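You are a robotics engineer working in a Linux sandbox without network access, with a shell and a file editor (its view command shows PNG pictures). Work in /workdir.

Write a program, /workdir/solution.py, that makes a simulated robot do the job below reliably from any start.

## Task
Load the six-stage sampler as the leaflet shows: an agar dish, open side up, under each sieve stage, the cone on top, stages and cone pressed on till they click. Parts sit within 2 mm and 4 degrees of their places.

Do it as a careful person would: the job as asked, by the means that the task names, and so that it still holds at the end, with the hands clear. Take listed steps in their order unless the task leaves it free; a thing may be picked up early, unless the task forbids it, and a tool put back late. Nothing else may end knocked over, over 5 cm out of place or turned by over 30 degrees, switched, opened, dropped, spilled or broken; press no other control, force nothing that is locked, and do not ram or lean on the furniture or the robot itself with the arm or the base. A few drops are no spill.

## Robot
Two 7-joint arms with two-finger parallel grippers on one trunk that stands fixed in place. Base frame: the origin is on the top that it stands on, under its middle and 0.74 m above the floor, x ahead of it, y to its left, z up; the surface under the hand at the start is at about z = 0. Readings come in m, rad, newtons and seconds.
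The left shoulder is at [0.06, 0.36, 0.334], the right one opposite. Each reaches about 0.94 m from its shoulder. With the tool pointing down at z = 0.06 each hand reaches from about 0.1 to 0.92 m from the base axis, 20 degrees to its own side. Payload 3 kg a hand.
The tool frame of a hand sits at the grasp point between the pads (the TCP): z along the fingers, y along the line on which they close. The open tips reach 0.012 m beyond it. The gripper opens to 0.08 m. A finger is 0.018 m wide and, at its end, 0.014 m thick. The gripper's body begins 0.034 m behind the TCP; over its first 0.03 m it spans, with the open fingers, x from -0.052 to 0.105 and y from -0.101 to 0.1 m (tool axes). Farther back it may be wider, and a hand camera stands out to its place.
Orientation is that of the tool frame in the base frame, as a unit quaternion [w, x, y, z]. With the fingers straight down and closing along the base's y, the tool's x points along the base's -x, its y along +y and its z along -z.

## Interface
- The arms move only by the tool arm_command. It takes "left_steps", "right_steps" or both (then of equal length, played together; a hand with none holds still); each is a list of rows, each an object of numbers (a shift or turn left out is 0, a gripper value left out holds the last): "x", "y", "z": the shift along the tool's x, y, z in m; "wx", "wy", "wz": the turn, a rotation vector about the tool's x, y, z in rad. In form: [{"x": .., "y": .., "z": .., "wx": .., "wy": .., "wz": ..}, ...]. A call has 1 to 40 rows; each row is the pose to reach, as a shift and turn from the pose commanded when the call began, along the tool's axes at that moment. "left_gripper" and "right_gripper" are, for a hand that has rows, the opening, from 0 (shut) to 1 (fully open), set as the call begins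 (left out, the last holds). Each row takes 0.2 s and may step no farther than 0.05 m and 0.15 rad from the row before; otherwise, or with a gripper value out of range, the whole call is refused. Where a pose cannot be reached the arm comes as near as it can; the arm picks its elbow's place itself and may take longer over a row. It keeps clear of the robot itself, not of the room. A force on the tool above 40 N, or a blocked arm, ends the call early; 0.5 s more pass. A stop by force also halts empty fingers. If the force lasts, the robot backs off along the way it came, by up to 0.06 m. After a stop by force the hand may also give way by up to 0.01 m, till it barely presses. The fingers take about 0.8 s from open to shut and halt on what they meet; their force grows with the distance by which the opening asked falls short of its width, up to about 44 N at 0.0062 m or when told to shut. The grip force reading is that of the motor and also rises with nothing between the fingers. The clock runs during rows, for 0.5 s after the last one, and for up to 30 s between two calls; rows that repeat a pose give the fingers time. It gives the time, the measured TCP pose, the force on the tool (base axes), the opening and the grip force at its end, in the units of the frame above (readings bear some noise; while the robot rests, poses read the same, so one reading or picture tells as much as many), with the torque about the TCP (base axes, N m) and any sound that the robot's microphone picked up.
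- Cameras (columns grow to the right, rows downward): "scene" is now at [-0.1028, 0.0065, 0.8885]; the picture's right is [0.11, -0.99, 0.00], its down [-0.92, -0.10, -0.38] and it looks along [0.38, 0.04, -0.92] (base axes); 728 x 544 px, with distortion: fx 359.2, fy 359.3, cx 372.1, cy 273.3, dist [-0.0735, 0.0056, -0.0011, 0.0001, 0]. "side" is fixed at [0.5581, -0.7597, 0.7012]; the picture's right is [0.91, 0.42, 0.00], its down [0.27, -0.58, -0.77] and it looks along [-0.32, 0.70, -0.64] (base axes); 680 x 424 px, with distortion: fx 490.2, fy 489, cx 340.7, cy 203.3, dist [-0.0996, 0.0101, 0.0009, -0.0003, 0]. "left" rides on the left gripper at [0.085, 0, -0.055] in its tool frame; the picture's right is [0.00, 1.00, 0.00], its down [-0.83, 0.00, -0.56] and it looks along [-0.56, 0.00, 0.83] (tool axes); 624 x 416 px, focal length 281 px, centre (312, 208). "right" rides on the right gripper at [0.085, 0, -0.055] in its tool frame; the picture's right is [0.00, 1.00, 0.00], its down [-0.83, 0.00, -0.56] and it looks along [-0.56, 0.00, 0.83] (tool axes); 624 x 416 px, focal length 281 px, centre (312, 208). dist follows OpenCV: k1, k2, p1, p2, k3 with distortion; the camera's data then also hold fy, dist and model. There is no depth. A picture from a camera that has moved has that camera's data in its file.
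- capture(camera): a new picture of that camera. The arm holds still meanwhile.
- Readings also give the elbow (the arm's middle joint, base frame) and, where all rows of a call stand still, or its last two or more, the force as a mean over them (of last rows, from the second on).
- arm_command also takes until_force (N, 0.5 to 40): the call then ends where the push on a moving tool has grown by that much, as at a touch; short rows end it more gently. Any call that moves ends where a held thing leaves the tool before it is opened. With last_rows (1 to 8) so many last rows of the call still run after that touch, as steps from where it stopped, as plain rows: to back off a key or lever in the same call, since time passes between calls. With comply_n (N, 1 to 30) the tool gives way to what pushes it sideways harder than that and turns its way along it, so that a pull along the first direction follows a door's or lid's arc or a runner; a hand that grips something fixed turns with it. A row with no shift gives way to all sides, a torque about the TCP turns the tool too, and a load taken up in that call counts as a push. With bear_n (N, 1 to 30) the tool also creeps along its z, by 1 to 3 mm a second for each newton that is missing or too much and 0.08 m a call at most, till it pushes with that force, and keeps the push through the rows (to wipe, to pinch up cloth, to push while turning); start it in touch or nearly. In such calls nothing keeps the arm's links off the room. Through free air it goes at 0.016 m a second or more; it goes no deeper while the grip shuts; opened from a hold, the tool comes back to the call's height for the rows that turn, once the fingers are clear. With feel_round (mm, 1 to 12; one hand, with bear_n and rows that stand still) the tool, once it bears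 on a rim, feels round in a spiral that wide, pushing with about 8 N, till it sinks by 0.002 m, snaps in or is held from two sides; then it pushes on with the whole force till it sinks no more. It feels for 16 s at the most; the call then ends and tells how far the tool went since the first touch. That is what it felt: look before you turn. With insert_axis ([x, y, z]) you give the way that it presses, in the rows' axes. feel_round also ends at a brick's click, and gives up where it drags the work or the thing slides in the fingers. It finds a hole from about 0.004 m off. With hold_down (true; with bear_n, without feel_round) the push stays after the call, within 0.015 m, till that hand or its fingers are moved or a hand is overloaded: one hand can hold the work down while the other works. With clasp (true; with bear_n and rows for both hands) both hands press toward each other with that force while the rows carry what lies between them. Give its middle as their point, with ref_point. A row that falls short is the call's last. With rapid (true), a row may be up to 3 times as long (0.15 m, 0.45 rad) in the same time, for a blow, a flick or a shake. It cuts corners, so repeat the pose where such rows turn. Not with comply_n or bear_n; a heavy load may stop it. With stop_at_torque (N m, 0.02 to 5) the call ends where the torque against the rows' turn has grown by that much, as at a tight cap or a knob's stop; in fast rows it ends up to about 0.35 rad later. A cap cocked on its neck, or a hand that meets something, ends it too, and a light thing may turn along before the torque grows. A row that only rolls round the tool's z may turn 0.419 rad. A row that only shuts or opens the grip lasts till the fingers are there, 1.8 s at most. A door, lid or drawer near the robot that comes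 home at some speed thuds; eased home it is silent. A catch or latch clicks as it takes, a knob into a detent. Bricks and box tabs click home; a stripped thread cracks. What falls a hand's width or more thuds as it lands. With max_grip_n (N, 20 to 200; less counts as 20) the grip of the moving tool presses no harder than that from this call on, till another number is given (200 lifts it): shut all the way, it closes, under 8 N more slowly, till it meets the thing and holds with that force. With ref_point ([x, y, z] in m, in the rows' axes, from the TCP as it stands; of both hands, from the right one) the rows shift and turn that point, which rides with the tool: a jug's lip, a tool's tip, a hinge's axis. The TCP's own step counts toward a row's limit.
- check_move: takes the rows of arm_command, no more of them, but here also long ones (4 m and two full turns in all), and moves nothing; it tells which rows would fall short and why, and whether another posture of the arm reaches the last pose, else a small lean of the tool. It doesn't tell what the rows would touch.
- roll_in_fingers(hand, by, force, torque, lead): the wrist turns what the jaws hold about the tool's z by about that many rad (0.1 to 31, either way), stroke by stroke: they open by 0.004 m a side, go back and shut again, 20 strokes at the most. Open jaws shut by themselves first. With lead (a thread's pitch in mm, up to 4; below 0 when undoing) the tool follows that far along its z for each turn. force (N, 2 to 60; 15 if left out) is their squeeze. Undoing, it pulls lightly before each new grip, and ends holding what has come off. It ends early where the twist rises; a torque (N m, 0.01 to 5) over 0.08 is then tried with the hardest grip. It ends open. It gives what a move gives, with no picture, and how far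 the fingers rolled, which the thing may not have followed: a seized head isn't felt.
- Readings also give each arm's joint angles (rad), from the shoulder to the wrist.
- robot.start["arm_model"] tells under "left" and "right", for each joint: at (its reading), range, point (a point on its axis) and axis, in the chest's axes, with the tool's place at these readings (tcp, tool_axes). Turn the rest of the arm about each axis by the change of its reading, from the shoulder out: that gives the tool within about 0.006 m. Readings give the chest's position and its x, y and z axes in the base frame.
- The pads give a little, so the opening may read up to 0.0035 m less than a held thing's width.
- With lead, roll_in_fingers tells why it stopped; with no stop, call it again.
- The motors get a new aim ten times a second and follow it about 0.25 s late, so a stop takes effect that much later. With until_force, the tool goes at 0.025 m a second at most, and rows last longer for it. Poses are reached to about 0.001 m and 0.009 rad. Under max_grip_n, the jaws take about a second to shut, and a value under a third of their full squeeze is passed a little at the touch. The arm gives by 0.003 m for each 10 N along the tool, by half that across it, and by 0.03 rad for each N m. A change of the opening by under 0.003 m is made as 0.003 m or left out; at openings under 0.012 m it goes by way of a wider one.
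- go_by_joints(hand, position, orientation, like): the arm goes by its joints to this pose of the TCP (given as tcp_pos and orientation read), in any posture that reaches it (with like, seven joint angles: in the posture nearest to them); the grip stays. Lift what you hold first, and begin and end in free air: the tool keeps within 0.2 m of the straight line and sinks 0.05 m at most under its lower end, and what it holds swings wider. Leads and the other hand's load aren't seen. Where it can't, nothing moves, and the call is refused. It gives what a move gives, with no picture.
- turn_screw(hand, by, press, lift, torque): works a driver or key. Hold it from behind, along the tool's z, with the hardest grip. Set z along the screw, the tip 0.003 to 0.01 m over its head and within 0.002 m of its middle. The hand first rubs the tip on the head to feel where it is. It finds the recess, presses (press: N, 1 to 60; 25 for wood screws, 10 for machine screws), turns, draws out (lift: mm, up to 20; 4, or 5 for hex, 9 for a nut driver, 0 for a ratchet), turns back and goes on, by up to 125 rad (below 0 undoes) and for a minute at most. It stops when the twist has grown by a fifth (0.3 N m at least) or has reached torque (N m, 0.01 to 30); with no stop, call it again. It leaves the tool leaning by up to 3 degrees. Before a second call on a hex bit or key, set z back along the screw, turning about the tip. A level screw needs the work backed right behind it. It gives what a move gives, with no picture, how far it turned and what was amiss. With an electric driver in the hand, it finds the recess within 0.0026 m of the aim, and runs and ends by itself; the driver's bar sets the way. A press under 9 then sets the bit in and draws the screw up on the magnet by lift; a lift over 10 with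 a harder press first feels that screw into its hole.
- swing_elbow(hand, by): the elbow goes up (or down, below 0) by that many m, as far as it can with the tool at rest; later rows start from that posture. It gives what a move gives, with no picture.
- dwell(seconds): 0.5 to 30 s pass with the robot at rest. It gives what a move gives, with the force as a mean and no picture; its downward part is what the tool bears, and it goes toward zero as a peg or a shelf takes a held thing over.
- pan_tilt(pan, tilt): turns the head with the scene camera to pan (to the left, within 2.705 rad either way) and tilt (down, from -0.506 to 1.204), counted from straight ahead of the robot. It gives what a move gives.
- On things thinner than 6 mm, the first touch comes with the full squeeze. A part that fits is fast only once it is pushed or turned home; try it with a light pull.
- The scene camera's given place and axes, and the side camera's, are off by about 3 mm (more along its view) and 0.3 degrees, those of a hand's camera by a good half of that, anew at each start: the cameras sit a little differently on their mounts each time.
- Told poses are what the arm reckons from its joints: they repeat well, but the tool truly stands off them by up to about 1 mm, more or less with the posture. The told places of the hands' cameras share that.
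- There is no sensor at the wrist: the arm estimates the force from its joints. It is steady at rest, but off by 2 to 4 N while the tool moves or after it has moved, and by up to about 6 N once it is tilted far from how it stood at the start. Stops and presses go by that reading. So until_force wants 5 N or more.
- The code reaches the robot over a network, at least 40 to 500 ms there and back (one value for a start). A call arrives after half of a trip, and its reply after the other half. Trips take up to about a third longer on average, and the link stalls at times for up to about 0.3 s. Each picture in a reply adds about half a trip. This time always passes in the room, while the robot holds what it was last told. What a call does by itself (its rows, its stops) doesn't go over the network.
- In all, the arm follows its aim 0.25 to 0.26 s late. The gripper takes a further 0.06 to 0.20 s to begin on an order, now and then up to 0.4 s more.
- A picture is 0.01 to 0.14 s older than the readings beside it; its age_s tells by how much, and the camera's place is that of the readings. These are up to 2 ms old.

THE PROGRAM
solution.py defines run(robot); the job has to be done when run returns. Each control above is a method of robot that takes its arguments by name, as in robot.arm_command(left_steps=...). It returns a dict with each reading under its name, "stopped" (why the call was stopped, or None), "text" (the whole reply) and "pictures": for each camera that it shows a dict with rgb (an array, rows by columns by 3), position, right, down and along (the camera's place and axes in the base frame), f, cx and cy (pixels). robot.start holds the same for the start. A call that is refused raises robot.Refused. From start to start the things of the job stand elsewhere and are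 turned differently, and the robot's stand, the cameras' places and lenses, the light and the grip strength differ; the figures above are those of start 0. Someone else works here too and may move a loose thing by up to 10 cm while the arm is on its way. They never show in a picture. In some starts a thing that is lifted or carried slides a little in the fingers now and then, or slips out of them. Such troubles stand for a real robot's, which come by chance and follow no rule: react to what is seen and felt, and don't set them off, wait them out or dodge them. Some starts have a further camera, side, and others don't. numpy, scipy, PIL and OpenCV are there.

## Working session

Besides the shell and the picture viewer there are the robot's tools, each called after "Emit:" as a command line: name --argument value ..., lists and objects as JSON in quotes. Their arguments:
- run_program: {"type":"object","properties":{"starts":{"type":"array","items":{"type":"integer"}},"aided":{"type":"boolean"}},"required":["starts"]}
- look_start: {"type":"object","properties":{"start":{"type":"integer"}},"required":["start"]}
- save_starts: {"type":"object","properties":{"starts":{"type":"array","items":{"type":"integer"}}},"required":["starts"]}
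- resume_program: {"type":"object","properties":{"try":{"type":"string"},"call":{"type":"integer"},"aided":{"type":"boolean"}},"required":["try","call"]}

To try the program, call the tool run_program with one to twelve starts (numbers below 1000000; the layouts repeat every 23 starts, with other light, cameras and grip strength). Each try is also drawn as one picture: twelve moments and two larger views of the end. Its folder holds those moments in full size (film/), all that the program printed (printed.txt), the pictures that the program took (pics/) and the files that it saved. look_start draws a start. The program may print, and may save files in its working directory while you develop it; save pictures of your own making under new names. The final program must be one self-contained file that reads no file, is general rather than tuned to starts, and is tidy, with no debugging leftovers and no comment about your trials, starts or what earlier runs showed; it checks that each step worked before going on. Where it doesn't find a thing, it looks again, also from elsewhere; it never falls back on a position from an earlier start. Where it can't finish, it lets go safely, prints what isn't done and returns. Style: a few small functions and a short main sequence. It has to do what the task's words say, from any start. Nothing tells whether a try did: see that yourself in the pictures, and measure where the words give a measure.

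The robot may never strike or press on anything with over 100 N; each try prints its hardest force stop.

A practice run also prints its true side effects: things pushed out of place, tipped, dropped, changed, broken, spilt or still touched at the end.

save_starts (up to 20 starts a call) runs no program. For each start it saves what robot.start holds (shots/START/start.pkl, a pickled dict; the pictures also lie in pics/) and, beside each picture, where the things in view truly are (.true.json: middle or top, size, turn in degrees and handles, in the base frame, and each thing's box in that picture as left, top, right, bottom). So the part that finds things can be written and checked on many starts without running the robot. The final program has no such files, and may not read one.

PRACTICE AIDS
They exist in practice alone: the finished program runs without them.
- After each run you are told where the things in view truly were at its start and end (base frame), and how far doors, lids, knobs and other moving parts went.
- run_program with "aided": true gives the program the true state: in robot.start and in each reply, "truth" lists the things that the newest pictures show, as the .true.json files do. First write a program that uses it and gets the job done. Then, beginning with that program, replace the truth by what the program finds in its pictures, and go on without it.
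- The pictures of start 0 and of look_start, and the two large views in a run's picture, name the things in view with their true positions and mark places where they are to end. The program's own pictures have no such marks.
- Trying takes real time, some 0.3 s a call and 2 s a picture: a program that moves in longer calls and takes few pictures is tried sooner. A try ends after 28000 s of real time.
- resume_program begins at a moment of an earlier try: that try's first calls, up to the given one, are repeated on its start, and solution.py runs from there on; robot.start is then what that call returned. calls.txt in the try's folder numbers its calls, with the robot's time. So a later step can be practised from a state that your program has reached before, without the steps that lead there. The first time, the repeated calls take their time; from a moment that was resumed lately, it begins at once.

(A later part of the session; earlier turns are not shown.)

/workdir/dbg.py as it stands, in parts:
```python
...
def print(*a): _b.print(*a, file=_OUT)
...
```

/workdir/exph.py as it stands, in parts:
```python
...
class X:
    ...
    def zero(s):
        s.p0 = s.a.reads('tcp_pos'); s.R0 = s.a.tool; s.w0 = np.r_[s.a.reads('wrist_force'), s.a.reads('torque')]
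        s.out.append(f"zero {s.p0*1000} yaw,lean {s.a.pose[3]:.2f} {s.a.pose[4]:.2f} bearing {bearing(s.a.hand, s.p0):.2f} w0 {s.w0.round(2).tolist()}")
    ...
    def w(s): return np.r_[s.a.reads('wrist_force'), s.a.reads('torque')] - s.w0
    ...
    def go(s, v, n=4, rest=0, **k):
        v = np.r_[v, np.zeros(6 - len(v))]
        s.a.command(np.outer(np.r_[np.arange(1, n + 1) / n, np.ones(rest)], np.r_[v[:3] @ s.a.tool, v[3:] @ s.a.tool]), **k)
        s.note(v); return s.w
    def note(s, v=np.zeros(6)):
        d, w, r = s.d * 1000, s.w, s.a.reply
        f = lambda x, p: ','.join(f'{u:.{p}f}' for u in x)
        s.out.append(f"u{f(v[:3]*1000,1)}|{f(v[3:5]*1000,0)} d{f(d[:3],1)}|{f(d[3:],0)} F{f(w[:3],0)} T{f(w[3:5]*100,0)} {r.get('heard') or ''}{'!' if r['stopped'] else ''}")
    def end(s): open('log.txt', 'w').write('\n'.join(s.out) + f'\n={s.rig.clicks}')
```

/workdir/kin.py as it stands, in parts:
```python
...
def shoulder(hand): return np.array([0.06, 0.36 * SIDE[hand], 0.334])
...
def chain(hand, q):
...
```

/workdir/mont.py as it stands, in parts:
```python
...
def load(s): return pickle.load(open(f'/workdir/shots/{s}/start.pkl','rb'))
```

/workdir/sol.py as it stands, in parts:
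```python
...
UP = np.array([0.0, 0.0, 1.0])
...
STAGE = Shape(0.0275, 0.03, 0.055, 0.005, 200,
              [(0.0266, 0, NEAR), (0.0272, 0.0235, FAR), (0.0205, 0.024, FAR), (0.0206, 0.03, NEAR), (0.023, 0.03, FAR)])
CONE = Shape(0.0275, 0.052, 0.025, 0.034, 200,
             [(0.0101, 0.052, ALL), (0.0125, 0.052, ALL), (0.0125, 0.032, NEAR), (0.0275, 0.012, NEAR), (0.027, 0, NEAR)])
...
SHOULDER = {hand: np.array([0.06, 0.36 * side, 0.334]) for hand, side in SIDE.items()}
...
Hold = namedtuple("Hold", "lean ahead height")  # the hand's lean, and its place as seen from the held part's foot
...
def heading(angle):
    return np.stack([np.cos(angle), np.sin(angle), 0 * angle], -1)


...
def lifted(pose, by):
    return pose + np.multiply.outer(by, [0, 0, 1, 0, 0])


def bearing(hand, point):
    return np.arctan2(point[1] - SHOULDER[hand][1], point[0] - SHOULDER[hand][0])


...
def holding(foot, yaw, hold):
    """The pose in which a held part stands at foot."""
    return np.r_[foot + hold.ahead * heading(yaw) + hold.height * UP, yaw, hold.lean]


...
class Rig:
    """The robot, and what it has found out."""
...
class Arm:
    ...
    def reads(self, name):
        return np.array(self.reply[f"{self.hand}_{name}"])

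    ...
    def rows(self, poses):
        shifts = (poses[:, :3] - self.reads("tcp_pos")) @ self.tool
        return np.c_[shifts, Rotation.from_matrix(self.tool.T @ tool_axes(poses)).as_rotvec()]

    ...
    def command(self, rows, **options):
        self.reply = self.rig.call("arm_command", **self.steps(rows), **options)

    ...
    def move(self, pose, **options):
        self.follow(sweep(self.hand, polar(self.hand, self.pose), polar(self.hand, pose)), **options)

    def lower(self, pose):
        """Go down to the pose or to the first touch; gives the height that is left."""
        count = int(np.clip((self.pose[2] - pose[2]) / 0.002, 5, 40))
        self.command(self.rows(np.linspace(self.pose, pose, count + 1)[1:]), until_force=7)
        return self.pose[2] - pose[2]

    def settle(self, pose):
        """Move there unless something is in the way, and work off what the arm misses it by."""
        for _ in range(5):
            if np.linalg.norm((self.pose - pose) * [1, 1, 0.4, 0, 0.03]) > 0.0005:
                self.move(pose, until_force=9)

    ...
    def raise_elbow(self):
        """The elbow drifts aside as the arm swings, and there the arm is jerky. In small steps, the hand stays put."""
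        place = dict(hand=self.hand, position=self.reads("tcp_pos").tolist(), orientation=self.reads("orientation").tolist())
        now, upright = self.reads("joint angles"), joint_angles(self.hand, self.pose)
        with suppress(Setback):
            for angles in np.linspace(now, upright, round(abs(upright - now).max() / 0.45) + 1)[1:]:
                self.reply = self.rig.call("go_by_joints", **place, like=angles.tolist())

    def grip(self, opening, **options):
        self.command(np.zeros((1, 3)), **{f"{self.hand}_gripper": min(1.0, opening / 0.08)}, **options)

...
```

```bash
cd /workdir && cat runs/030*/log.txt
```

```text
zero [249.6 165.5 113.4] yaw,lean -0.65 0.44 bearing -0.80 w0 [-0.5, 1.2, -1.9, -0.29, -0.05, -0.21]
u0.0,0.0,-0.8|0,0 d0.4,-0.3,-1.1|0,0,0 F-0,0,1 T-5,-9 
u0.0,0.0,-0.8|0,0 d0.4,-0.3,-1.1|0,0,0 F-0,0,1 T-3,-9 
u0.0,0.0,-0.8|0,0 d0.0,-0.1,-2.5|0,0,0 F0,0,1 T7,-12 
u0.0,0.0,-0.8|0,0 d0.2,-0.2,-3.4|0,0,0 F0,1,0 T13,-16 
u0.0,0.0,-0.8|0,0 d0.3,-0.2,-3.1|0,0,0 F-0,1,0 T12,-19 
u0.0,0.0,-0.8|0,0 d0.1,0.0,-4.4|0,0,0 F-0,1,0 T14,-11 
lateral
u0.7,0.0,0.0|0,0 d1.1,0.1,-4.8|0,0,0 F-1,1,0 T4,-14 
u0.7,0.0,0.0|0,0 d1.1,0.1,-4.7|0,0,0 F-1,1,0 T4,-16 
u0.7,0.0,0.0|0,0 d2.1,0.3,-4.9|0,0,0 F-1,0,-1 T10,-23 
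u0.7,0.0,0.0|0,0 d3.2,0.5,-4.9|0,0,0 F-1,0,-0 T6,-12 
u0.7,0.0,0.0|0,0 d3.1,0.4,-4.9|0,0,0 F-1,0,-0 T6,-13 
u0.7,0.0,0.0|0,0 d4.4,0.1,-4.5|0,0,0 F-0,-0,0 T5,-16 
u0.7,0.0,0.0|0,0 d4.4,0.1,-4.5|0,0,0 F-0,-0,0 T8,-16 
u0.7,0.0,0.0|0,0 d5.5,0.3,-4.7|0,0,0 F0,-0,1 T0,-4 
u-0.7,0.0,0.0|0,0 d5.5,0.3,-4.7|0,0,0 F-0,-0,1 T-1,-5 
u-0.7,0.0,0.0|0,0 d4.4,0.2,-5.0|0,0,0 F-1,0,1 T8,-18 
u-0.7,0.0,0.0|0,0 d3.2,-0.1,-4.5|-2,1,0 F-1,0,1 T7,-18 
u-0.7,0.0,0.0|0,0 d3.1,0.0,-4.6|-2,1,0 F-1,0,1 T7,-18 
u-0.7,0.0,0.0|0,0 d2.2,0.1,-4.6|-2,1,0 F-0,0,2 T4,-11 
u-0.7,0.0,0.0|0,0 d1.3,-0.2,-5.0|0,0,0 F-0,0,2 T12,-9 
u-0.7,0.0,0.0|0,0 d1.4,-0.1,-4.9|-2,1,0 F-0,0,2 T12,-9 
u-0.7,0.0,0.0|0,0 d0.0,-0.3,-4.4|-2,1,0 F-0,1,3 T16,-8 
u-0.7,0.0,0.0|0,0 d0.0,-0.3,-4.5|1,2,0 F-0,1,3 T16,-6 
u-0.7,0.0,0.0|0,0 d-1.1,0.6,-4.5|1,2,0 F0,0,2 T26,-13 
u-0.7,0.0,0.0|0,0 d-2.2,0.6,-4.7|0,0,0 F1,0,3 T15,-17 
u-0.7,0.0,0.0|0,0 d-2.1,0.6,-4.7|0,0,0 F1,0,3 T15,-15 
u-0.7,0.0,0.0|0,0 d-3.1,0.4,-3.8|-2,-1,0 F0,1,2 T12,-14 
u-0.7,0.0,0.0|0,0 d-4.5,0.2,-4.4|0,0,0 F1,1,1 T12,-12 
press at wall
u-0.3,0.3,-1.5|0,0 d-4.2,0.2,-5.4|-2,1,0 F0,1,2 T6,-15 
u-0.3,0.3,-1.5|0,0 d-4.4,0.3,-6.8|-2,1,0 F0,0,2 T4,-22 
u-0.3,0.3,-1.5|0,0 d-4.3,1.3,-8.5|-2,1,0 F-1,-1,3 T20,-24 
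u-0.3,0.3,-1.5|0,0 d-4.4,1.1,-10.0|-2,1,0 F-1,-2,3 T33,-28 
u-0.3,0.3,-1.5|0,0 d-4.4,1.3,-11.1|-2,1,0 F-1,-1,2 T34,-30 
u-0.3,0.3,-1.5|0,0 d-5.5,2.5,-13.7|-2,1,0 F-0,-1,3 T20,-37 
u-0.3,0.3,-1.5|0,0 d-5.3,2.3,-14.7|-2,1,0 F-0,-1,3 T27,-37 
u-0.3,0.3,-1.5|0,0 d-5.2,2.5,-16.0|-2,1,0 F-0,-1,2 T24,-42 
u-0.3,0.3,-1.5|0,0 d-5.7,2.2,-17.6|-2,1,0 F-0,-1,2 T36,-39 
u-0.3,0.3,-1.5|0,0 d-6.0,3.0,-18.5|-2,1,0 F0,-1,2 T30,-23 
pull
u0.2,-0.2,1.5|0,0 d-5.7,3.2,-17.8|-2,1,0 F0,-1,1 T34,-19 
u0.2,-0.2,1.5|0,0 d-5.9,3.1,-16.0|-2,1,0 F0,-0,1 T24,-29 
u0.2,-0.2,1.5|0,0 d-6.0,2.5,-14.3|-0,0,-2 F-0,-0,1 T20,-26 
u0.2,-0.2,1.5|0,0 d-5.0,2.4,-12.6|-1,0,2 F0,-0,0 T20,-9 
u0.2,-0.2,1.5|0,0 d-5.1,2.5,-11.2|-1,0,2 F1,1,1 T12,-8 
u0.2,-0.2,1.5|0,0 d-4.9,2.5,-10.4|-1,0,2 F1,0,0 T10,-5 
u0.2,-0.2,1.5|0,0 d-5.1,2.6,-8.9|-1,0,2 F2,0,-0 T15,3 
u0.2,-0.2,1.0|0,0 d-5.0,1.6,-8.0|-1,0,2 F2,-0,-0 T24,18 
u0.2,-0.2,1.0|0,0 d-4.0,1.7,-6.3|-1,0,2 F2,0,-0 T16,5 
u0.2,-0.2,1.0|0,0 d-3.9,1.9,-5.6|-1,0,2 F2,0,-1 T22,8 
u0.2,-0.2,1.0|0,0 d-4.2,2.0,-4.6|-1,0,2 F2,0,-1 T20,9 
u0.2,-0.2,1.0|0,0 d-4.0,0.7,-3.9|-1,0,2 F1,-0,0 T35,6 
u0.2,-0.2,1.5|0,0 d-3.6,0.8,-1.7|-1,0,2 F-0,-0,-1 T25,0 
u0.2,-0.2,1.0|0,0 d-3.6,0.8,-1.1|-1,0,2 F0,-0,-2 T21,2 
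u0.2,-0.2,1.0|0,0 d-3.7,1.0,-0.2|-1,0,2 F0,-0,-1 T22,1 
u0.2,-0.2,1.0|0,0 d-2.6,0.2,1.2|-1,0,2 F0,0,-1 T20,7 
=0
```

Emit:
resume_program --try "027_start2" --call 217

```text
start 2: the program ran to its end; ended at 263 s after 30 calls; force stops 0; side effects: as stage6 is still touched; picture: runs/031_start2/film.png
truly, at the start (base frame, m): small agar dish middle [0.101, 0.149, 0.007], turned 157.0 degrees; small agar dish middle [0.386, -0.173, 0.011], turned -48.0 degrees; small agar dish middle [0.308, -0.028, 0.011], turned 156.0 degrees; small agar dish middle [0.316, 0.288, 0.007], turned 159.0 degrees; small agar dish middle [0.424, 0.199, 0.007], turned 163.0 degrees; small agar dish middle [0.125, 0.073, 0.007], turned -37.0 degrees; sieve stage middle [0.259, 0.453, 0.015], turned 29.0 degrees; sieve stage middle [0.128, 0.249, 0.015], turned 98.0 degrees; sieve stage middle [0.222, 0.574, 0.015], turned 114.0 degrees; sieve stage middle [0.376, 0.442, 0.015], turned 131.0 degrees; sieve stage middle [0.34, 0.576, 0.015], turned -73.0 degrees; sieve stage middle [0.213, 0.363, 0.015], turned -96.0 degrees; inlet cone middle [0.428, 0.314, 0.026], turned -96.0 degrees; leaflet middle [0.588, 0.346, 0.133], turned -82.0 degrees
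truly, at the end (base frame, m): small agar dish middle [0.101, 0.149, 0.007], turned 157.0 degrees; small agar dish middle [0.386, -0.173, 0.011], turned -48.0 degrees; small agar dish middle [0.308, -0.028, 0.011], turned 156.0 degrees; small agar dish middle [0.248, 0.166, 0.041], turned 138.0 degrees; small agar dish middle [0.424, 0.199, 0.007], turned 163.0 degrees; small agar dish middle [0.125, 0.073, 0.007], turned -37.0 degrees; sieve stage middle [0.247, 0.166, 0.054], turned -24.0 degrees; sieve stage middle [0.18, 0.7, 0.015], turned -131.0 degrees; sieve stage middle [0.222, 0.574, 0.015], turned 114.0 degrees; sieve stage middle [0.376, 0.442, 0.015], turned 131.0 degrees; sieve stage middle [0.34, 0.576, 0.015], turned -73.0 degrees; sieve stage middle [0.213, 0.363, 0.015], turned -96.0 degrees; inlet cone middle [0.428, 0.314, 0.026], turned -96.0 degrees; dish tray middle [0.346, -0.095, 0.005], turned -83.0 degrees; leaflet middle [0.588, 0.346, 0.133], turned -82.0 degrees
```

```bash
cd /workdir && sed -E 's/\|0,0 d/ d/' runs/031*/log.txt
```

```text
zero [248.4 165.3  55. ] yaw,lean -0.65 0.45 bearing -0.80 w0 [-1.3, 2.6, 3.4, -0.3, -0.16, -0.01]
u0.0,0.0,-0.8 d0.0,0.0,-0.1|-2,1,0 F-0,1,2 T-2,2 
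lateral
u0.7,0.0,0.0 d0.1,0.1,-0.1|-2,1,0 F-3,-0,3 T-5,4 
u0.7,0.0,0.0 d0.1,0.1,-0.1|1,2,0 F-3,-0,3 T-6,5 
u0.7,0.0,0.0 d0.2,0.2,-0.1|-1,2,1 F-7,-2,4 T-9,8 
u-0.7,0.0,0.0 d0.2,0.1,-0.1|0,2,-2 F-3,2,4 T-3,4 
u-0.7,0.0,0.0 d0.1,0.1,-0.1|0,2,-2 F-3,2,4 T-1,6 
u-0.7,0.0,0.0 d0.1,0.1,-0.1|-0,0,-2 F-0,0,2 T-3,0 
u-0.7,0.0,0.0 d-0.3,-0.1,-0.1|-1,-2,-0 F2,1,1 T-8,-7 
u-0.7,0.0,0.0 d-0.3,-0.1,-0.1|-1,-2,-0 F2,1,2 T-7,-5 
u-0.7,0.0,0.0 d-0.4,-0.1,-0.1|-1,-2,-0 F3,2,2 T-5,-7 
u-0.7,0.0,0.0 d-0.5,-0.1,-0.1|-2,-4,-2 F6,4,1 T-4,-10 
press at wall
u-0.3,0.3,-1.5 d-0.4,-0.1,-0.3|-4,-3,-2 F4,2,7 T-6,-6 
u-0.3,0.3,-1.5 d-0.3,-0.1,-0.4|-1,-2,-0 F4,2,11 T-4,-5 
u-0.3,0.3,-1.5 d-0.4,-0.1,-0.5|0,-7,2 F6,4,14 T6,-11 
u-0.3,0.3,-1.5 d-0.1,0.5,-1.3|1,-5,2 F6,5,18 T10,-6 snap
u-0.3,0.3,-1.5 d-0.1,0.5,-1.3|0,-7,2 F4,2,20 T14,-8 
u-0.3,0.3,-1.5 d-0.1,0.5,-1.6|0,-7,2 F7,4,23 T19,-13 
u-0.3,0.3,-1.5 d-0.3,0.5,-2.1|-0,-9,1 F6,5,27 T18,-15 
pull
u0.2,-0.2,1.5 d-0.3,0.5,-2.1|-0,-9,1 F7,4,23 T17,-12 
u0.2,-0.2,1.5 d-0.3,0.5,-2.1|-0,-9,1 F6,1,17 T14,-15 
u0.2,-0.2,1.5 d-0.3,0.5,-2.1|-0,-9,1 F6,1,13 T15,-15 
u0.2,-0.2,1.5 d-0.3,0.5,-2.1|0,-7,2 F8,3,7 T13,-17 
u0.2,-0.2,1.5 d-0.3,0.5,-2.1|-0,-7,-0 F9,2,3 T14,-14 
u0.2,-0.2,1.5 d-0.3,0.5,-2.1|0,-7,2 F11,1,-5 T12,-13 
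u0.2,-0.2,1.0 d-0.3,0.5,-2.1|0,-7,2 F8,-2,-8 T13,-11 
u0.2,-0.2,1.0 d-0.3,0.5,-2.1|1,-5,2 F9,-2,-12 T13,-12 
u0.2,-0.2,1.0 d-0.3,0.5,-2.1|3,-6,1 F10,0,-14 T14,-10 
u0.2,-0.2,1.0 d-0.3,0.5,-2.0|1,-4,-1 F11,-0,-18 T12,-6 
u0.2,-0.2,1.0 d-0.7,0.2,1.8|1,-2,-1 F3,0,-3 T7,0 pop
=0
```

```bash
cd /workdir && cat kin.py | head -40; cat > exp7.py <<'EOF'
import pickle
def run(robot):
    rig = Rig(robot); a = rig.arms[0]; D = []
    try:
        a.move(np.r_[a.pose[0] - 0.03, a.pose[1], 0.45, a.pose[3:]]); a.grip(0)
        first = True
        for dist, lean, twist in ((.27, 0, 0), (.27, .3, 0), (.27, 0, 1.2), (.34, 0, 0), (.34, -.3, 0), (.42, 0, 0), (.42, .3, 0), (.42, .3, -1.2), (.5, 0, 0), (.58, 0, 0)):
            pose = np.r_[SHOULDER['left'][:2] + dist * heading(0.55)[:2], 0.012, 0.55 + twist, lean]
            if first: a.move(lifted(pose, 0.35)); first = False
            a.move(lifted(pose, 0.04)); a.raise_elbow(); a.move(lifted(pose, 0.008)); a.lower(lifted(pose, -0.006))
            a.command(np.outer([.5, 1], 0.004 * UP @ a.tool))
            r, t = heading(0.55), heading(0.55 + np.pi / 2); u = np.zeros(3); L = []
            for v in [-2 * UP] * 5 + [-1.5 * r, 1.5 * r, 1.5 * t, -3 * t, 1.5 * t] + [2 * UP] * 6:
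                a.command(np.outer([.25, .5, .75, 1, 1], v / 1000 @ a.tool)); u = u + v
                L.append(np.r_[u, a.reads('tcp_pos') * 1000, a.reads('wrist_force'), a.reads('torque'), a.reads('orientation'), a.reads('joint angles')])
            D.append((dist, lean, twist, np.array(L))); a.move(lifted(pose, 0.04))
    finally: pickle.dump((D, robot.start['arm_model']), open('comp.pkl', 'wb'))
EOF
cat sol.py exp7.py > solution.py
```

```text
import numpy as np
UP = np.array([0., 0., 1.])
SIDE = {"left": 1, "right": -1}
UPPER, FORE, CRANK, WRIST, TOOL = 0.316, 0.384, 0.0825, 0.088, 0.207
LIMITS = np.array([[-2.862, 2.862], [-1.727, 1.727], [-2.862, 2.862], [0.105, 3.036], [-2.862, 2.862], [-0.575, 3.124], [-3.647, 2.076]])
def shoulder(hand): return np.array([0.06, 0.36 * SIDE[hand], 0.334])
def signs(hand): return np.array([-SIDE[hand], 1] * 3 + [-SIDE[hand]])
def unit(v): return v / (np.linalg.norm(v, axis=-1, keepdims=True) + 1e-12)
def dot(a, b): return np.sum(a * b, -1, keepdims=True)
def spin(v, axis, angle): return v * np.cos(angle) + np.cross(axis, v) * np.sin(angle)
def chain(hand, q):
    q = np.atleast_2d(q) * signs(hand)
    a = [np.tile([0., 1., 0.], (len(q), 1)), np.tile(UP, (len(q), 1))]
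    for i in range(7):
        a.append(spin(a[-2], a[-1], q[:, i:i + 1]))
    elbow = shoulder(hand) + UPPER * a[3] + CRANK * np.cross(a[4], a[3])
    wrist = elbow - CRANK * np.cross(a[4], a[5]) + FORE * a[5]
    tcp = wrist + WRIST * np.cross(a[7], a[6]) + TOOL * a[7]
    return a, elbow, wrist, tcp, np.stack([np.cross(a[8], a[7]), a[8], a[7]], -1)
def postures(hand, tcp, R, n=72):
    psi = np.tile(np.linspace(0, 2 * np.pi, n, endpoint=False), 4)[:, None]
    bend, flip = np.repeat([[1, 1], [1, -1], [-1, 1], [-1, -1]], n, 0).T[:, :, None]
    x, y, z = R.T
    out = np.cos(psi) * x + np.sin(psi) * y
    span = tcp - TOOL * z - WRIST * out - shoulder(hand)
    length, upper, fore = np.sqrt(dot(span, span)), np.hypot(UPPER, CRANK), np.hypot(FORE, CRANK)
    with np.errstate(invalid="ignore"):
        opening = np.arccos((fore**2 + length**2 - upper**2) / (2 * fore * length)) + np.arctan2(CRANK, FORE)
        angle = np.arctan2(dot(span, z), dot(span, out)) + bend * np.arccos(length * np.cos(opening) / np.hypot(dot(span, z), dot(span, out)))
    a5 = np.cos(angle) * out + np.sin(angle) * z
    a4 = unit(np.cross(span, a5))
    a3 = spin(unit(span - FORE * a5 + CRANK * np.cross(a4, a5)), a4, -np.arctan2(CRANK, UPPER))
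    a = [np.array([0., 1., 0.]), UP, flip * unit(np.cross(UP, a3)), a3, a4, a5, np.cross(out, z), z, y]
    q = np.hstack([np.arctan2(dot(np.cross(a[i], a[i + 2]), a[i + 1]), dot(a[i], a[i + 2])) for i in range(7)]) * signs(hand)
    q[:, 6] -= 2 * np.pi * (q[:, 6] > LIMITS[6, 1])
    return q[np.all((q > LIMITS[:, 0] + 0.02) & (q < LIMITS[:, 1] - 0.02), 1)]
def balls(hand, q):
    a, E, W, T, R = chain(hand, q)
    S = shoulder(hand) + 0 * E; s = -SIDE[hand]; x, y, z = R[..., 0], R[..., 1], R[..., 2]
    G = {}
```

Emit:
run_program --starts '[22]' --aided true

```text
start 22: the program ran to its end; ended at 396 s after 260 calls; force stops 1, the hardest at 40 N; side effects: none; picture: runs/032_start22/film.png
truly, at the start (base frame, m): small agar dish middle [0.311, -0.048, 0.007], turned 123.0 degrees; small agar dish middle [0.25, -0.433, 0.007], turned 133.0 degrees; small agar dish middle [0.503, -0.081, 0.007], turned 89.0 degrees; small agar dish middle [0.377, 0.078, 0.007], turned -172.0 degrees; small agar dish middle [0.06, -0.084, 0.007], turned 117.0 degrees; small agar dish middle [0.312, -0.159, 0.011], turned -81.0 degrees; sieve stage middle [0.283, 0.115, 0.015], turned 19.0 degrees; sieve stage middle [0.215, 0.376, 0.015], turned 82.0 degrees; sieve stage middle [0.327, 0.203, 0.015], turned -172.0 degrees; sieve stage middle [0.37, 0.299, 0.015], turned -119.0 degrees; sieve stage middle [0.089, 0.119, 0.015], turned -160.0 degrees; sieve stage middle [0.22, 0.288, 0.015], turned -34.0 degrees; inlet cone middle [0.06, 0.224, 0.026], turned 30.0 degrees; leaflet middle [0.544, 0.188, 0.133], turned -84.0 degrees; dish tray middle [0.268, -0.23, 0.005], turned -87.0 degrees
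truly, at the end (base frame, m): small agar dish middle [0.311, -0.048, 0.007], turned 123.0 degrees; small agar dish middle [0.25, -0.433, 0.007], turned 133.0 degrees; small agar dish middle [0.503, -0.081, 0.007], turned 89.0 degrees; small agar dish middle [0.377, 0.078, 0.007], turned -172.0 degrees; small agar dish middle [0.06, -0.084, 0.007], turned 117.0 degrees; small agar dish middle [0.312, -0.159, 0.011], turned -81.0 degrees; sieve stage middle [0.283, 0.115, 0.015], turned 19.0 degrees; sieve stage middle [0.215, 0.376, 0.015], turned 82.0 degrees; sieve stage middle [0.327, 0.203, 0.015], turned -172.0 degrees; sieve stage middle [0.37, 0.299, 0.015], turned -119.0 degrees; sieve stage middle [0.089, 0.119, 0.015], turned -160.0 degrees; sieve stage middle [0.22, 0.288, 0.015], turned -34.0 degrees; inlet cone middle [0.06, 0.224, 0.026], turned 30.0 degrees; leaflet middle [0.548, 0.186, 0.133], turned -85.0 degrees; dish tray middle [0.268, -0.23, 0.005], turned -87.0 degrees
```

```bash
cd /workdir && cat > c1.py <<'EOF'
from sol import *
import pickle, matplotlib; matplotlib.use('Agg'); import matplotlib.pyplot as plt
D,M=pickle.load(open('runs/032_start22/comp.pkl','rb'))
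B=np.array([heading(.55),heading(.55+np.pi/2),UP]).T
fig,ax=plt.subplots(3,len(D),figsize=(20,9),sharey='row')
for k,(d,l,t,L) in enumerate(D):
    F=(L[:,6:9]-L[0,6:9])@B; T=(L[:,9:12]-L[0,9:12])@B; P=(L[:,3:6]-L[1,3:6])@B
    R=Rotation.from_quat(np.roll(L[:,12:16],-1,1)); w=(R*R[0].inv()).as_rotvec()@B
    for i,c in enumerate('rgb'): ax[0,k].plot(F[:,i]*(1 if i<2 else .25),c+'.-'); ax[1,k].plot(P[:,i].clip(-1.5,1.5),c+'.-'); ax[2,k].plot(w[:,i]*1000,c+'.-'); ax[2,k].plot(T[:,i]*30,c+':')
    ax[0,k].set_title(f'{d} l{l} t{t}')
    for a in ax[:,k]: a.grid()
plt.tight_layout(); plt.savefig('v/a.png',dpi=80)
EOF
python c1.py
```

```text
Traceback (most recent call last):
  File "/workdir/c1.py", line 2, in <module>
    import pickle, matplotlib; matplotlib.use('Agg'); import matplotlib.pyplot as plt
    ^^^^^^^^^^^^^^^^^^^^^^^^^
ModuleNotFoundError: No module named 'matplotlib'
```

View /workdir/v/a.png

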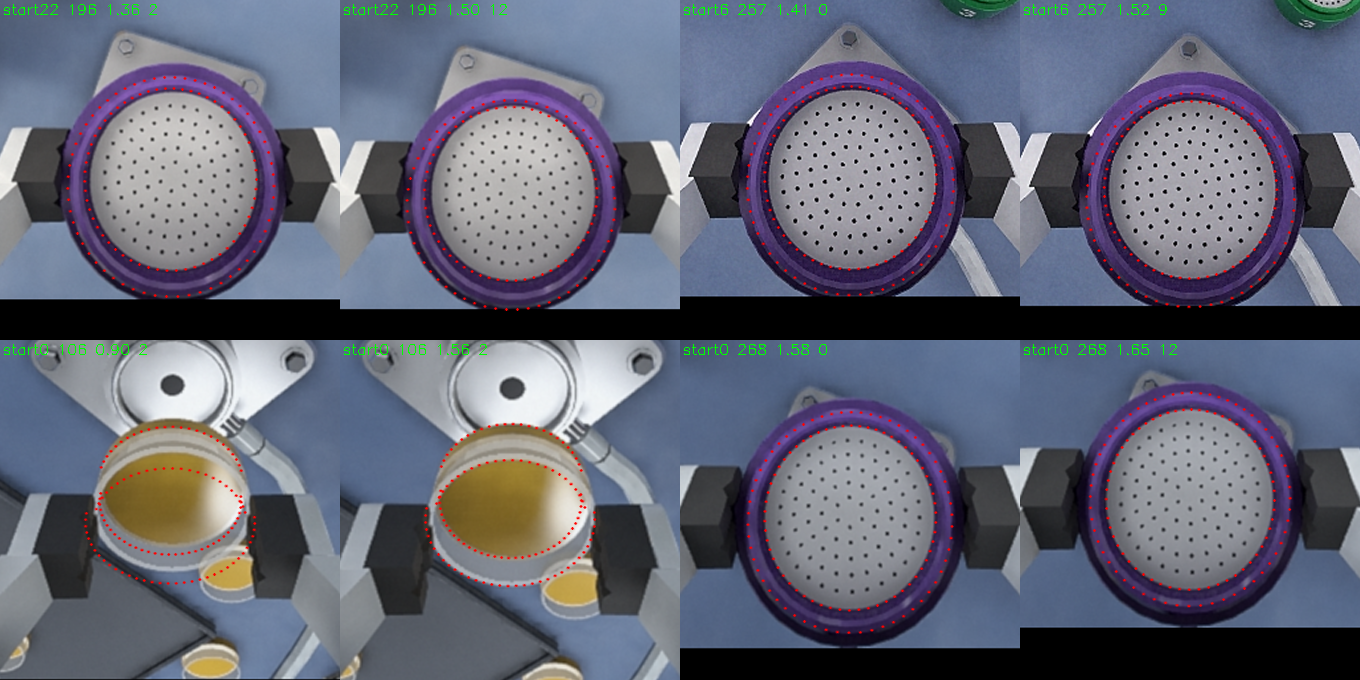

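```bash
cd /workdir && cat > c1.py <<'EOF'
from sol import *
import pickle
np.set_printoptions(precision=2,suppress=True,linewidth=200)
D,M=pickle.load(open('runs/032_start22/comp.pkl','rb'))
B=np.array([heading(.55),heading(.55+np.pi/2),UP]).T
f=lambda x:' '.join(f'{u:.0f}' for u in x)
for k,(d,l,t,L) in enumerate(D):
    F=(L[:,6:9]-L[0,6:9])@B; T=(L[:,9:12]-L[0,9:12])@B; P=(L[:,3:6]-L[1,3:6])@B; U=L[:,:3]@B
    R=Rotation.from_quat(np.roll(L[:,12:16],-1,1)); w=(R*R[0].inv()).as_rotvec()@B*1000
    A=np.c_[P-U,np.ones(len(U))]; K,res=np.linalg.lstsq(A,F,rcond=None)[:2]
    print(d,l,t,'K rows(r,t,z)',K[:3].T.round(2).tolist(),'res',np.sqrt(res/len(U)),'w/N',np.linalg.lstsq(np.c_[F[:,2],np.ones(len(U))],w,rcond=None)[0][0])
    if k in (0,5,9): print('   Fr',f(F[:,0]),'| Ft',f(F[:,1]),'| Fz',f(F[:,2]),'| Pr',f(P[:,0]*10))
EOF
python c1.py
```

```text
0.27 0 0 K rows(r,t,z) [[1.38, -0.17, -0.1], [-1.1, 2.75, 0.1], [-0.12, 0.03, 3.07]] res [0.38 0.38 0.59] w/N [-0.09 -0.03  0.08]
   Fr 0 0 -0 -0 -1 2 -1 1 0 -1 -0 0 0 0 0 0 | Ft 0 0 1 1 1 -1 1 -4 4 1 1 1 1 1 0 1 | Fz 0 1 6 12 18 18 18 18 18 18 12 6 0 -0 -1 -1 | Pr -2 0 -1 -1 -1 -1 -1 -1 -1 -1 -1 -1 -1 -2 -1 -2
0.27 0.3 0 K rows(r,t,z) [[1.93, -0.26, -1.03], [0.65, 5.06, 0.12], [-0.61, 0.32, 3.59]] res [0.53 0.58 0.92] w/N [-0.08 -0.15  0.09]
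0.27 0 1.2 K rows(r,t,z) [[2.16, -0.51, -0.18], [0.05, 2.97, -0.18], [-0.14, 0.42, 3.13]] res [0.3  1.45 0.67] w/N [0.06 0.   0.  ]
0.34 0 0 K rows(r,t,z) [[2.12, -0.28, -0.84], [0.69, 4.13, -0.07], [-0.57, 0.08, 3.12]] res [0.32 0.73 0.45] w/N [ 0.15 -0.08  0.05]
0.34 -0.3 0 K rows(r,t,z) [[2.54, -0.23, -0.13], [1.1, 2.66, -0.02], [-0.3, -0.02, 3.1]] res [0.19 0.44 0.41] w/N [0.03 0.01 0.02]
0.42 0 0 K rows(r,t,z) [[2.89, 0.07, -1.13], [0.6, 2.18, 0.04], [-0.95, -0.01, 2.87]] res [0.45 0.23 0.59] w/N [-0.1  -0.22  0.02]
   Fr 0 0 -2 -4 -6 -2 -6 -7 -7 -6 -4 -2 -0 0 -0 1 | Ft 0 -0 -0 -0 -0 1 -0 -3 3 -0 -1 -0 -0 -1 -1 0 | Fz 0 0 6 11 16 15 16 17 17 16 11 6 0 -1 -1 -2 | Pr -1 0 0 0 0 0 0 0 0 0 0 0 -1 -2 -1 -1
0.42 0.3 0 K rows(r,t,z) [[1.52, -0.64, -1.19], [-1.0, 2.41, 0.09], [-0.73, 0.29, 2.97]] res [0.13 0.31 0.45] w/N [-0.01 -0.03  0.  ]
0.42 0.3 -1.2 K rows(r,t,z) [[2.6, -0.63, -0.95], [1.03, 2.32, 0.27], [-0.69, 0.32, 3.02]] res [0.26 0.22 0.57] w/N [-0.07 -0.04  0.02]
0.5 0 0 K rows(r,t,z) [[2.7, -0.43, -1.04], [0.44, 2.96, 0.0], [-0.92, 0.13, 2.62]] res [0.2  0.43 0.33] w/N [-0.14 -0.09 -0.04]
0.58 0 0 K rows(r,t,z) [[2.45, 0.05, -0.99], [0.61, 1.47, -0.07], [-1.14, -0.12, 2.41]] res [0.44 0.29 0.8 ] w/N [0.03 0.1  0.  ]
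   Fr 0 -0 -2 -4 -6 -2 -6 -5 -5 -6 -4 -2 -0 0 0 0 | Ft 0 -0 -0 -0 -0 0 -0 -3 1 -0 -0 -0 -0 -0 0 1 | Fz 0 1 5 10 14 13 14 14 14 14 10 5 0 -1 -1 -1 | Pr -2 0 0 0 0 0 0 0 0 0 0 0 -1 2 1 0
```

```bash
cd /workdir && cat > c2.py <<'EOF'
from sol import *
import pickle, kin
np.set_printoptions(precision=2,suppress=True,linewidth=200)
D,M=pickle.load(open('runs/032_start22/comp.pkl','rb'))
def jac(q):
    a,E,W,T,R=kin.chain('left',q); S=kin.shoulder('left'); E,W,T=E[0],W[0],T[0]
    ax=[a[i][0] for i in range(1,8)]; pts=[S,S,S,E,W,W,T]
    return np.array([np.r_[np.cross(x,T-p),x] for x,p in zip(ax,pts)]).T
rows=[];ys=[]
for d,l,t,L in D:
    J=jac(L[2,16:23]); W=L[:,6:12]-L[:,6:12].mean(0)
    R=Rotation.from_quat(np.roll(L[:,12:16],-1,1)); w=(R*R[0].inv()).as_rotvec()*1000
    Y=np.c_[L[:,3:6]-L[:,:3],w]; Y-=Y.mean(0)
    A=(W@J)[:,None,:]*J[None]*1000; s=np.array([1,1,1,.2,.2,.2])
    rows.append(A*s[:,None]); ys.append(Y*s)
    B=np.array([heading(.55),heading(.55+np.pi/2),UP]).T
    print(d,l,t,'T/Fz mm',np.linalg.lstsq(W[:,2:3],W[:,3:]@B,rcond=None)[0][0]*1000, 'dq',(L[4,16:23]-L[1,16:23])*1000)
A=np.vstack(rows); Y=np.vstack(ys)
from scipy.optimize import nnls
c=nnls(A.reshape(-1,7),Y.ravel())[0]; print('k',1/(c+1e-9)); print('res',(A@c-Y).std(0),Y.std(0))
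for (d,l,t,L),a,y in zip(D,rows,ys):
    J=jac(L[2,16:23]); C=J*c@J.T; print(d,l,t,(a@c-y).std(0),'ratio',C[:3,2]@heading(.55)/C[2,2],'rot mrad/mm',C[3:,2]@heading(.55+np.pi/2)/C[2,2])
EOF
python c2.py
```

```text
0.27 0 0 T/Fz mm [-0.39  1.33  5.91] dq [-16.   2.  10.   0.   2.   2.   2.]
0.27 0.3 0 T/Fz mm [-0.7  -2.09  4.94] dq [-3.  6.  3.  0.  5. -3. -5.]
0.27 0 1.2 T/Fz mm [ 5.83 -1.03  6.11] dq [ 9.  2. -5. -2.  2.  0.  2.]
0.34 0 0 T/Fz mm [3.94 6.56 1.52] dq [ 17.   3. -14.  -2.   2.  -5.   4.]
0.34 -0.3 0 T/Fz mm [1.55 5.6  5.42] dq [ 2.  1. -2. -2. -2.  0.  4.]
0.42 0 0 T/Fz mm [-5.08  1.26  3.52] dq [-3.  2.  2.  2.  2. -7. -2.]
0.42 0.3 0 T/Fz mm [ 3.08 -0.39  1.94] dq [ 0.  2. -2.  0.  0. -1.  0.]
0.42 0.3 -1.2 T/Fz mm [-4.33  4.84  6.61] dq [-2.  0.  0.  0.  1. -2. -2.]
0.5 0 0 T/Fz mm [1.06 2.64 7.95] dq [-3.  0.  1.  0.  1. -2. -2.]
0.58 0 0 T/Fz mm [ 8.77 11.96 10.87] dq [ 2.  1. -1. -2.  0.  4.  0.]
k [1.00e+09 6.25e+02 9.41e+02 1.00e+09 6.84e+02 1.76e+02 1.00e+09]
res [0.79 0.58 1.23 0.41 0.52 0.2 ] [0.42 0.5  2.62 0.19 0.24 0.17]
0.27 0 0 [0.51 0.31 1.36 0.38 0.2  0.29] ratio 0.30339758182517745 rot mrad/mm 0.023939171725632015
0.27 0.3 0 [0.38 0.25 1.89 0.13 0.21 0.17] ratio 1.4044551174078523 rot mrad/mm -4.739178757162021
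0.27 0 1.2 [0.57 0.51 1.31 0.56 0.35 0.1 ] ratio 0.3163219436628235 rot mrad/mm -0.041178396672637514
0.34 0 0 [1.07 0.7  1.35 0.32 0.87 0.28] ratio 1.2139238219794177 rot mrad/mm -4.551282782622386
0.34 -0.3 0 [0.52 0.36 1.46 0.18 0.42 0.2 ] ratio 0.6115160610399252 rot mrad/mm -1.5905449941334362
0.42 0 0 [0.98 0.7  1.07 0.44 0.44 0.18] ratio 0.9790858972338655 rot mrad/mm -3.587890372854245
0.42 0.3 0 [0.4  0.41 1.16 0.09 0.18 0.12] ratio 0.8537756226056983 rot mrad/mm -2.8093543054719072
0.42 0.3 -1.2 [0.67 0.83 1.01 0.5  0.38 0.25] ratio 0.8593876293356427 rot mrad/mm -2.850814147728726
0.5 0 0 [1.1  0.74 0.55 0.58 0.62 0.22] ratio 0.8121150645776326 rot mrad/mm -2.9270135377978796
0.58 0 0 [1.15 0.71 0.44 0.48 0.9  0.09] ratio 0.6907213007880396 rot mrad/mm -2.457407801661892
```

```bash
cd /workdir && cat >> exph.py <<'EOF'
def touch(x, shape, axis, top, lean=None):
    a = x.a; yaw = a.pose[3]; lean = a.pose[4] if lean is None else lean
    if a.reads('opening') > 0.01:
        a.grip(shape.grip + 0.011); a.move(lifted(a.pose, 0.045)); a.grip(0)
    s, c = np.sin(lean), np.cos(lean)
    pose = holding(np.r_[axis, top], yaw, Hold(lean, 0.012 * s - 0.009 * c * np.sign(round(lean, 1)), 0.012 * c + 0.009 * abs(s)))
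    a.move(lifted(pose, 0.02)); a.settle(lifted(pose, 0.008)); a.move(lifted(pose, 0.004)); x.zero()
def load(x, goal, ratio, dz=0.0015, stop=lambda: False):
    u = np.zeros(3); ratio = np.array(ratio); prior = ratio.copy()
    for k in range(16):
        w = x.w
        if w[2] > goal or stop(): break
        if w[2] < 1.2: u[:] = 0; v = np.r_[0, 0, -dz]
        else:
            depth = w[2] / 3000; ideal = u[:2] + 0.0003 * w[:2]
            ratio = (ideal + 0.002 * prior) / (depth + 0.002); v = np.r_[0.00025 * w[:2] + ratio * dz, -dz]
        u += v; x.go(v)
    x.out.append(f'ratio {ratio.round(2).tolist()}'); return ratio
def unload(x, ratio):
    w = x.w; d = w[2] / 3000
    x.go(np.r_[-ratio * d, d] * 0.55, 6); x.go(np.r_[-ratio * d, d] * 0.55, 6); x.go([0, 0, 0.003])
EOF
sed -i 's/u{f(v\[:3\]\*1000,1)}|{f(v\[3:5\]\*1000,0)} d/u{f(v[:3]*1000,1)} d/; s/|{f(d\[3:\],0)}//; s/F{f(w\[:3\],0)}/F{f(w[:2],1)},{w[2]:.0f}/' exph.py
cat > exp6.py <<'EOF'
def run(robot):
    x = X(robot, 'left')
    try:
        touch(x, STAGE, [0.24762, 0.16603], 0.034 + 5 * 0.024)
        r = load(x, 25, [0.2, -0.2])
        x.out.append('side')
        u = np.array([0.0005, -0.0005, 0])
        for k in range(8):
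            x.go(u)
            if x.a.reply.get('heard'): break
        for k in range(k + 3): x.go(-u, 4, 4)
        x.go(2 * u)
        unload(x, r)
    finally: x.end()
EOF
cat sol.py exph.py exp6.py > solution.py
```

```text
(no output)
```

Emit:
resume_program --try "027_start2" --call 496

```text
start 2: the program ran to its end; ended at 637 s after 28 calls; force stops 0; side effects: none; picture: runs/033_start2/film.png
truly, at the start (base frame, m): small agar dish middle [0.101, 0.149, 0.007], turned 157.0 degrees; small agar dish middle [0.386, -0.173, 0.011], turned -48.0 degrees; small agar dish middle [0.308, -0.028, 0.011], turned 156.0 degrees; small agar dish middle [0.316, 0.288, 0.007], turned 159.0 degrees; small agar dish middle [0.424, 0.199, 0.007], turned 163.0 degrees; small agar dish middle [0.125, 0.073, 0.007], turned -37.0 degrees; sieve stage middle [0.259, 0.453, 0.015], turned 29.0 degrees; sieve stage middle [0.128, 0.249, 0.015], turned 98.0 degrees; sieve stage middle [0.222, 0.574, 0.015], turned 114.0 degrees; sieve stage middle [0.376, 0.442, 0.015], turned 131.0 degrees; sieve stage middle [0.34, 0.576, 0.015], turned -73.0 degrees; sieve stage middle [0.213, 0.363, 0.015], turned -96.0 degrees; inlet cone middle [0.428, 0.314, 0.026], turned -96.0 degrees; leaflet middle [0.588, 0.346, 0.133], turned -82.0 degrees
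truly, at the end (base frame, m): small agar dish middle [0.386, -0.173, 0.011], turned -48.0 degrees; sieve stage middle [0.248, 0.167, 0.049], turned -24.0 degrees; sieve stage middle [0.248, 0.167, 0.073], turned 112.0 degrees; sieve stage middle [0.248, 0.167, 0.097], turned 24.0 degrees; sieve stage middle [0.248, 0.167, 0.121], turned 37.0 degrees; sieve stage middle [0.248, 0.167, 0.145], turned -155.0 degrees; sieve stage middle [0.213, 0.363, 0.015], turned -96.0 degrees; inlet cone middle [0.428, 0.314, 0.026], turned -96.0 degrees; dish tray middle [0.346, -0.095, 0.005], turned -83.0 degrees; leaflet middle [0.588, 0.346, 0.133], turned -82.0 degrees
```

```bash
cd /workdir && cat runs/033*/log.txt
```

```text
zero [248.2 165.4 152.6] yaw,lean -0.80 0.30 bearing -0.80 w0 [-1.9, 1.3, -1.3, 0.01, -0.34, -0.19]
zero [243.7 169.8 172.7] yaw,lean -0.80 0.30 bearing -0.80 w0 [-1.6, 1.1, 0.1, -0.19, -0.28, -0.09]
u0.0,0.0,-1.5 d-0.1,0.0,-1.1 F0.2,0.4,-0 T-1,2 
u0.0,0.0,-1.5 d0.0,0.1,-2.4 F-0.1,1.0,2 T-5,14 
u0.2,0.2,-1.5 d0.4,-0.3,-2.9 F-0.1,1.1,5 T-4,18 
u0.2,0.3,-1.5 d0.9,-0.3,-2.9 F-1.3,1.1,10 T-6,23 
u-0.2,0.4,-1.5 d1.0,-0.4,-3.0 F-2.8,1.2,16 T5,27 
u-0.8,0.5,-1.5 d0.8,-0.2,-3.2 F-1.3,0.4,17 T2,8 
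u-0.4,0.3,-1.5 d0.2,-0.3,-4.0 F-0.3,1.3,19 T-1,10 snap
u-0.2,0.6,-1.5 d0.3,0.0,-4.1 F-0.9,0.8,23 T-1,3 
u-0.4,0.5,-1.5 d0.3,-0.1,-4.2 F-1.1,1.0,26 T-1,1 
ratio [-0.12, 0.23]
side
u0.5,-0.5,0.0 d0.7,0.0,-4.2 F-3.5,0.3,27 T-6,5 
u0.5,-0.5,0.0 d0.5,-0.2,-4.3 F-5.4,3.4,28 T-9,1 pop, pop
u-0.5,0.5,-0.0 d0.6,-0.1,-4.3 F-4.4,1.1,27 T-13,2 snap, snap
u-0.5,0.5,-0.0 d0.4,-0.1,-4.4 F-1.3,1.7,26 T-15,-6 
u-0.5,0.5,-0.0 d0.3,0.1,-4.4 F-0.6,-1.5,25 T-11,-7 
u-0.5,0.5,-0.0 d0.1,0.1,-4.4 F2.4,-1.3,24 T-10,-16 
u1.0,-1.0,0.0 d0.4,-0.1,-4.4 F-0.7,0.6,26 T-4,-12 
u0.5,-1.1,4.7 d0.2,-0.1,-4.3 F1.3,0.5,14 T-2,-24 
u0.5,-1.1,4.7 d0.0,0.0,-3.6 F2.9,-0.4,0 T7,-13 
u0.0,0.0,3.0 d-1.0,0.8,-1.8 F-0.3,0.7,0 T6,-5 
=1
```

```bash
cd /workdir && tail -14 runs/027_start2/calls.txt | tr '\n' ';'; tail -14 runs/027_start1/calls.txt | tr '\n' ';'; cat > exp6.py <<'EOF'
def run(robot):
    x = X(robot, 'left')
    try:
        axis = [0.24762, 0.16603] if x.a.pose[1] > 0.1 else [0.24808, 0.00447]
        touch(x, CONE, axis, 0.230)
        r = -0.3 * heading(bearing('left', axis))[:2]
        for k in range(3):
            r = load(x, 26, r); x.go([0, 0, 0], 1, 8)
            unload(x, r); x.zero()
    finally: x.end()
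EOF
cat sol.py exph.py exp6.py > solution.py
```

```text
1057 1417.8 s arm_command;1058 1419.2 s arm_command;1059 1420.6 s arm_command;1060 1422.0 s arm_command;1061 1423.4 s arm_command;1062 1424.8 s arm_command;1063 1426.2 s arm_command;1064 1427.2 s arm_command;1065 1428.2 s arm_command;1066 1428.3 s check_move;1067 1431.4 s arm_command;1068 1431.5 s capture;1069 1431.6 s capture;1070 1431.7 s capture;954 1463.1 s arm_command;955 1464.6 s arm_command;956 1466.1 s arm_command;957 1468.2 s arm_command;958 1471.9 s arm_command;959 1473.5 s arm_command;960 1475.0 s arm_command;961 1476.1 s arm_command;962 1477.2 s arm_command;963 1477.5 s check_move;964 1481.6 s arm_command;965 1481.8 s capture;966 1482.1 s capture;967 1482.4 s capture;
```

Emit:
resume_program --try "027_start2" --call 1061

```text
start 2: the program ran to its end; ended at 1490 s after 46 calls; force stops 2, the hardest at 45 N; side effects: none; picture: runs/034_start2/film.png
truly, at the start (base frame, m): small agar dish middle [0.101, 0.149, 0.007], turned 157.0 degrees; small agar dish middle [0.386, -0.173, 0.011], turned -48.0 degrees; small agar dish middle [0.308, -0.028, 0.011], turned 156.0 degrees; small agar dish middle [0.316, 0.288, 0.007], turned 159.0 degrees; small agar dish middle [0.424, 0.199, 0.007], turned 163.0 degrees; small agar dish middle [0.125, 0.073, 0.007], turned -37.0 degrees; sieve stage middle [0.259, 0.453, 0.015], turned 29.0 degrees; sieve stage middle [0.128, 0.249, 0.015], turned 98.0 degrees; sieve stage middle [0.222, 0.574, 0.015], turned 114.0 degrees; sieve stage middle [0.376, 0.442, 0.015], turned 131.0 degrees; sieve stage middle [0.34, 0.576, 0.015], turned -73.0 degrees; sieve stage middle [0.213, 0.363, 0.015], turned -96.0 degrees; inlet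 cone middle [0.428, 0.314, 0.026], turned -96.0 degrees; leaflet middle [0.588, 0.346, 0.133], turned -82.0 degrees
truly, at the end (base frame, m): small agar dish middle [0.247, 0.166, 0.161], turned -81.0 degrees; sieve stage middle [0.248, 0.166, 0.049], turned -25.0 degrees; sieve stage middle [0.248, 0.167, 0.073], turned 111.0 degrees; sieve stage middle [0.248, 0.167, 0.097], turned 21.0 degrees; sieve stage middle [0.248, 0.167, 0.121], turned 34.0 degrees; sieve stage middle [0.248, 0.167, 0.145], turned -160.0 degrees; sieve stage middle [0.248, 0.167, 0.169], turned -146.0 degrees; inlet cone middle [0.248, 0.167, 0.204], turned -135.0 degrees; dish tray middle [0.346, -0.095, 0.005], turned -83.0 degrees; leaflet middle [0.588, 0.346, 0.133], turned -82.0 degrees
```

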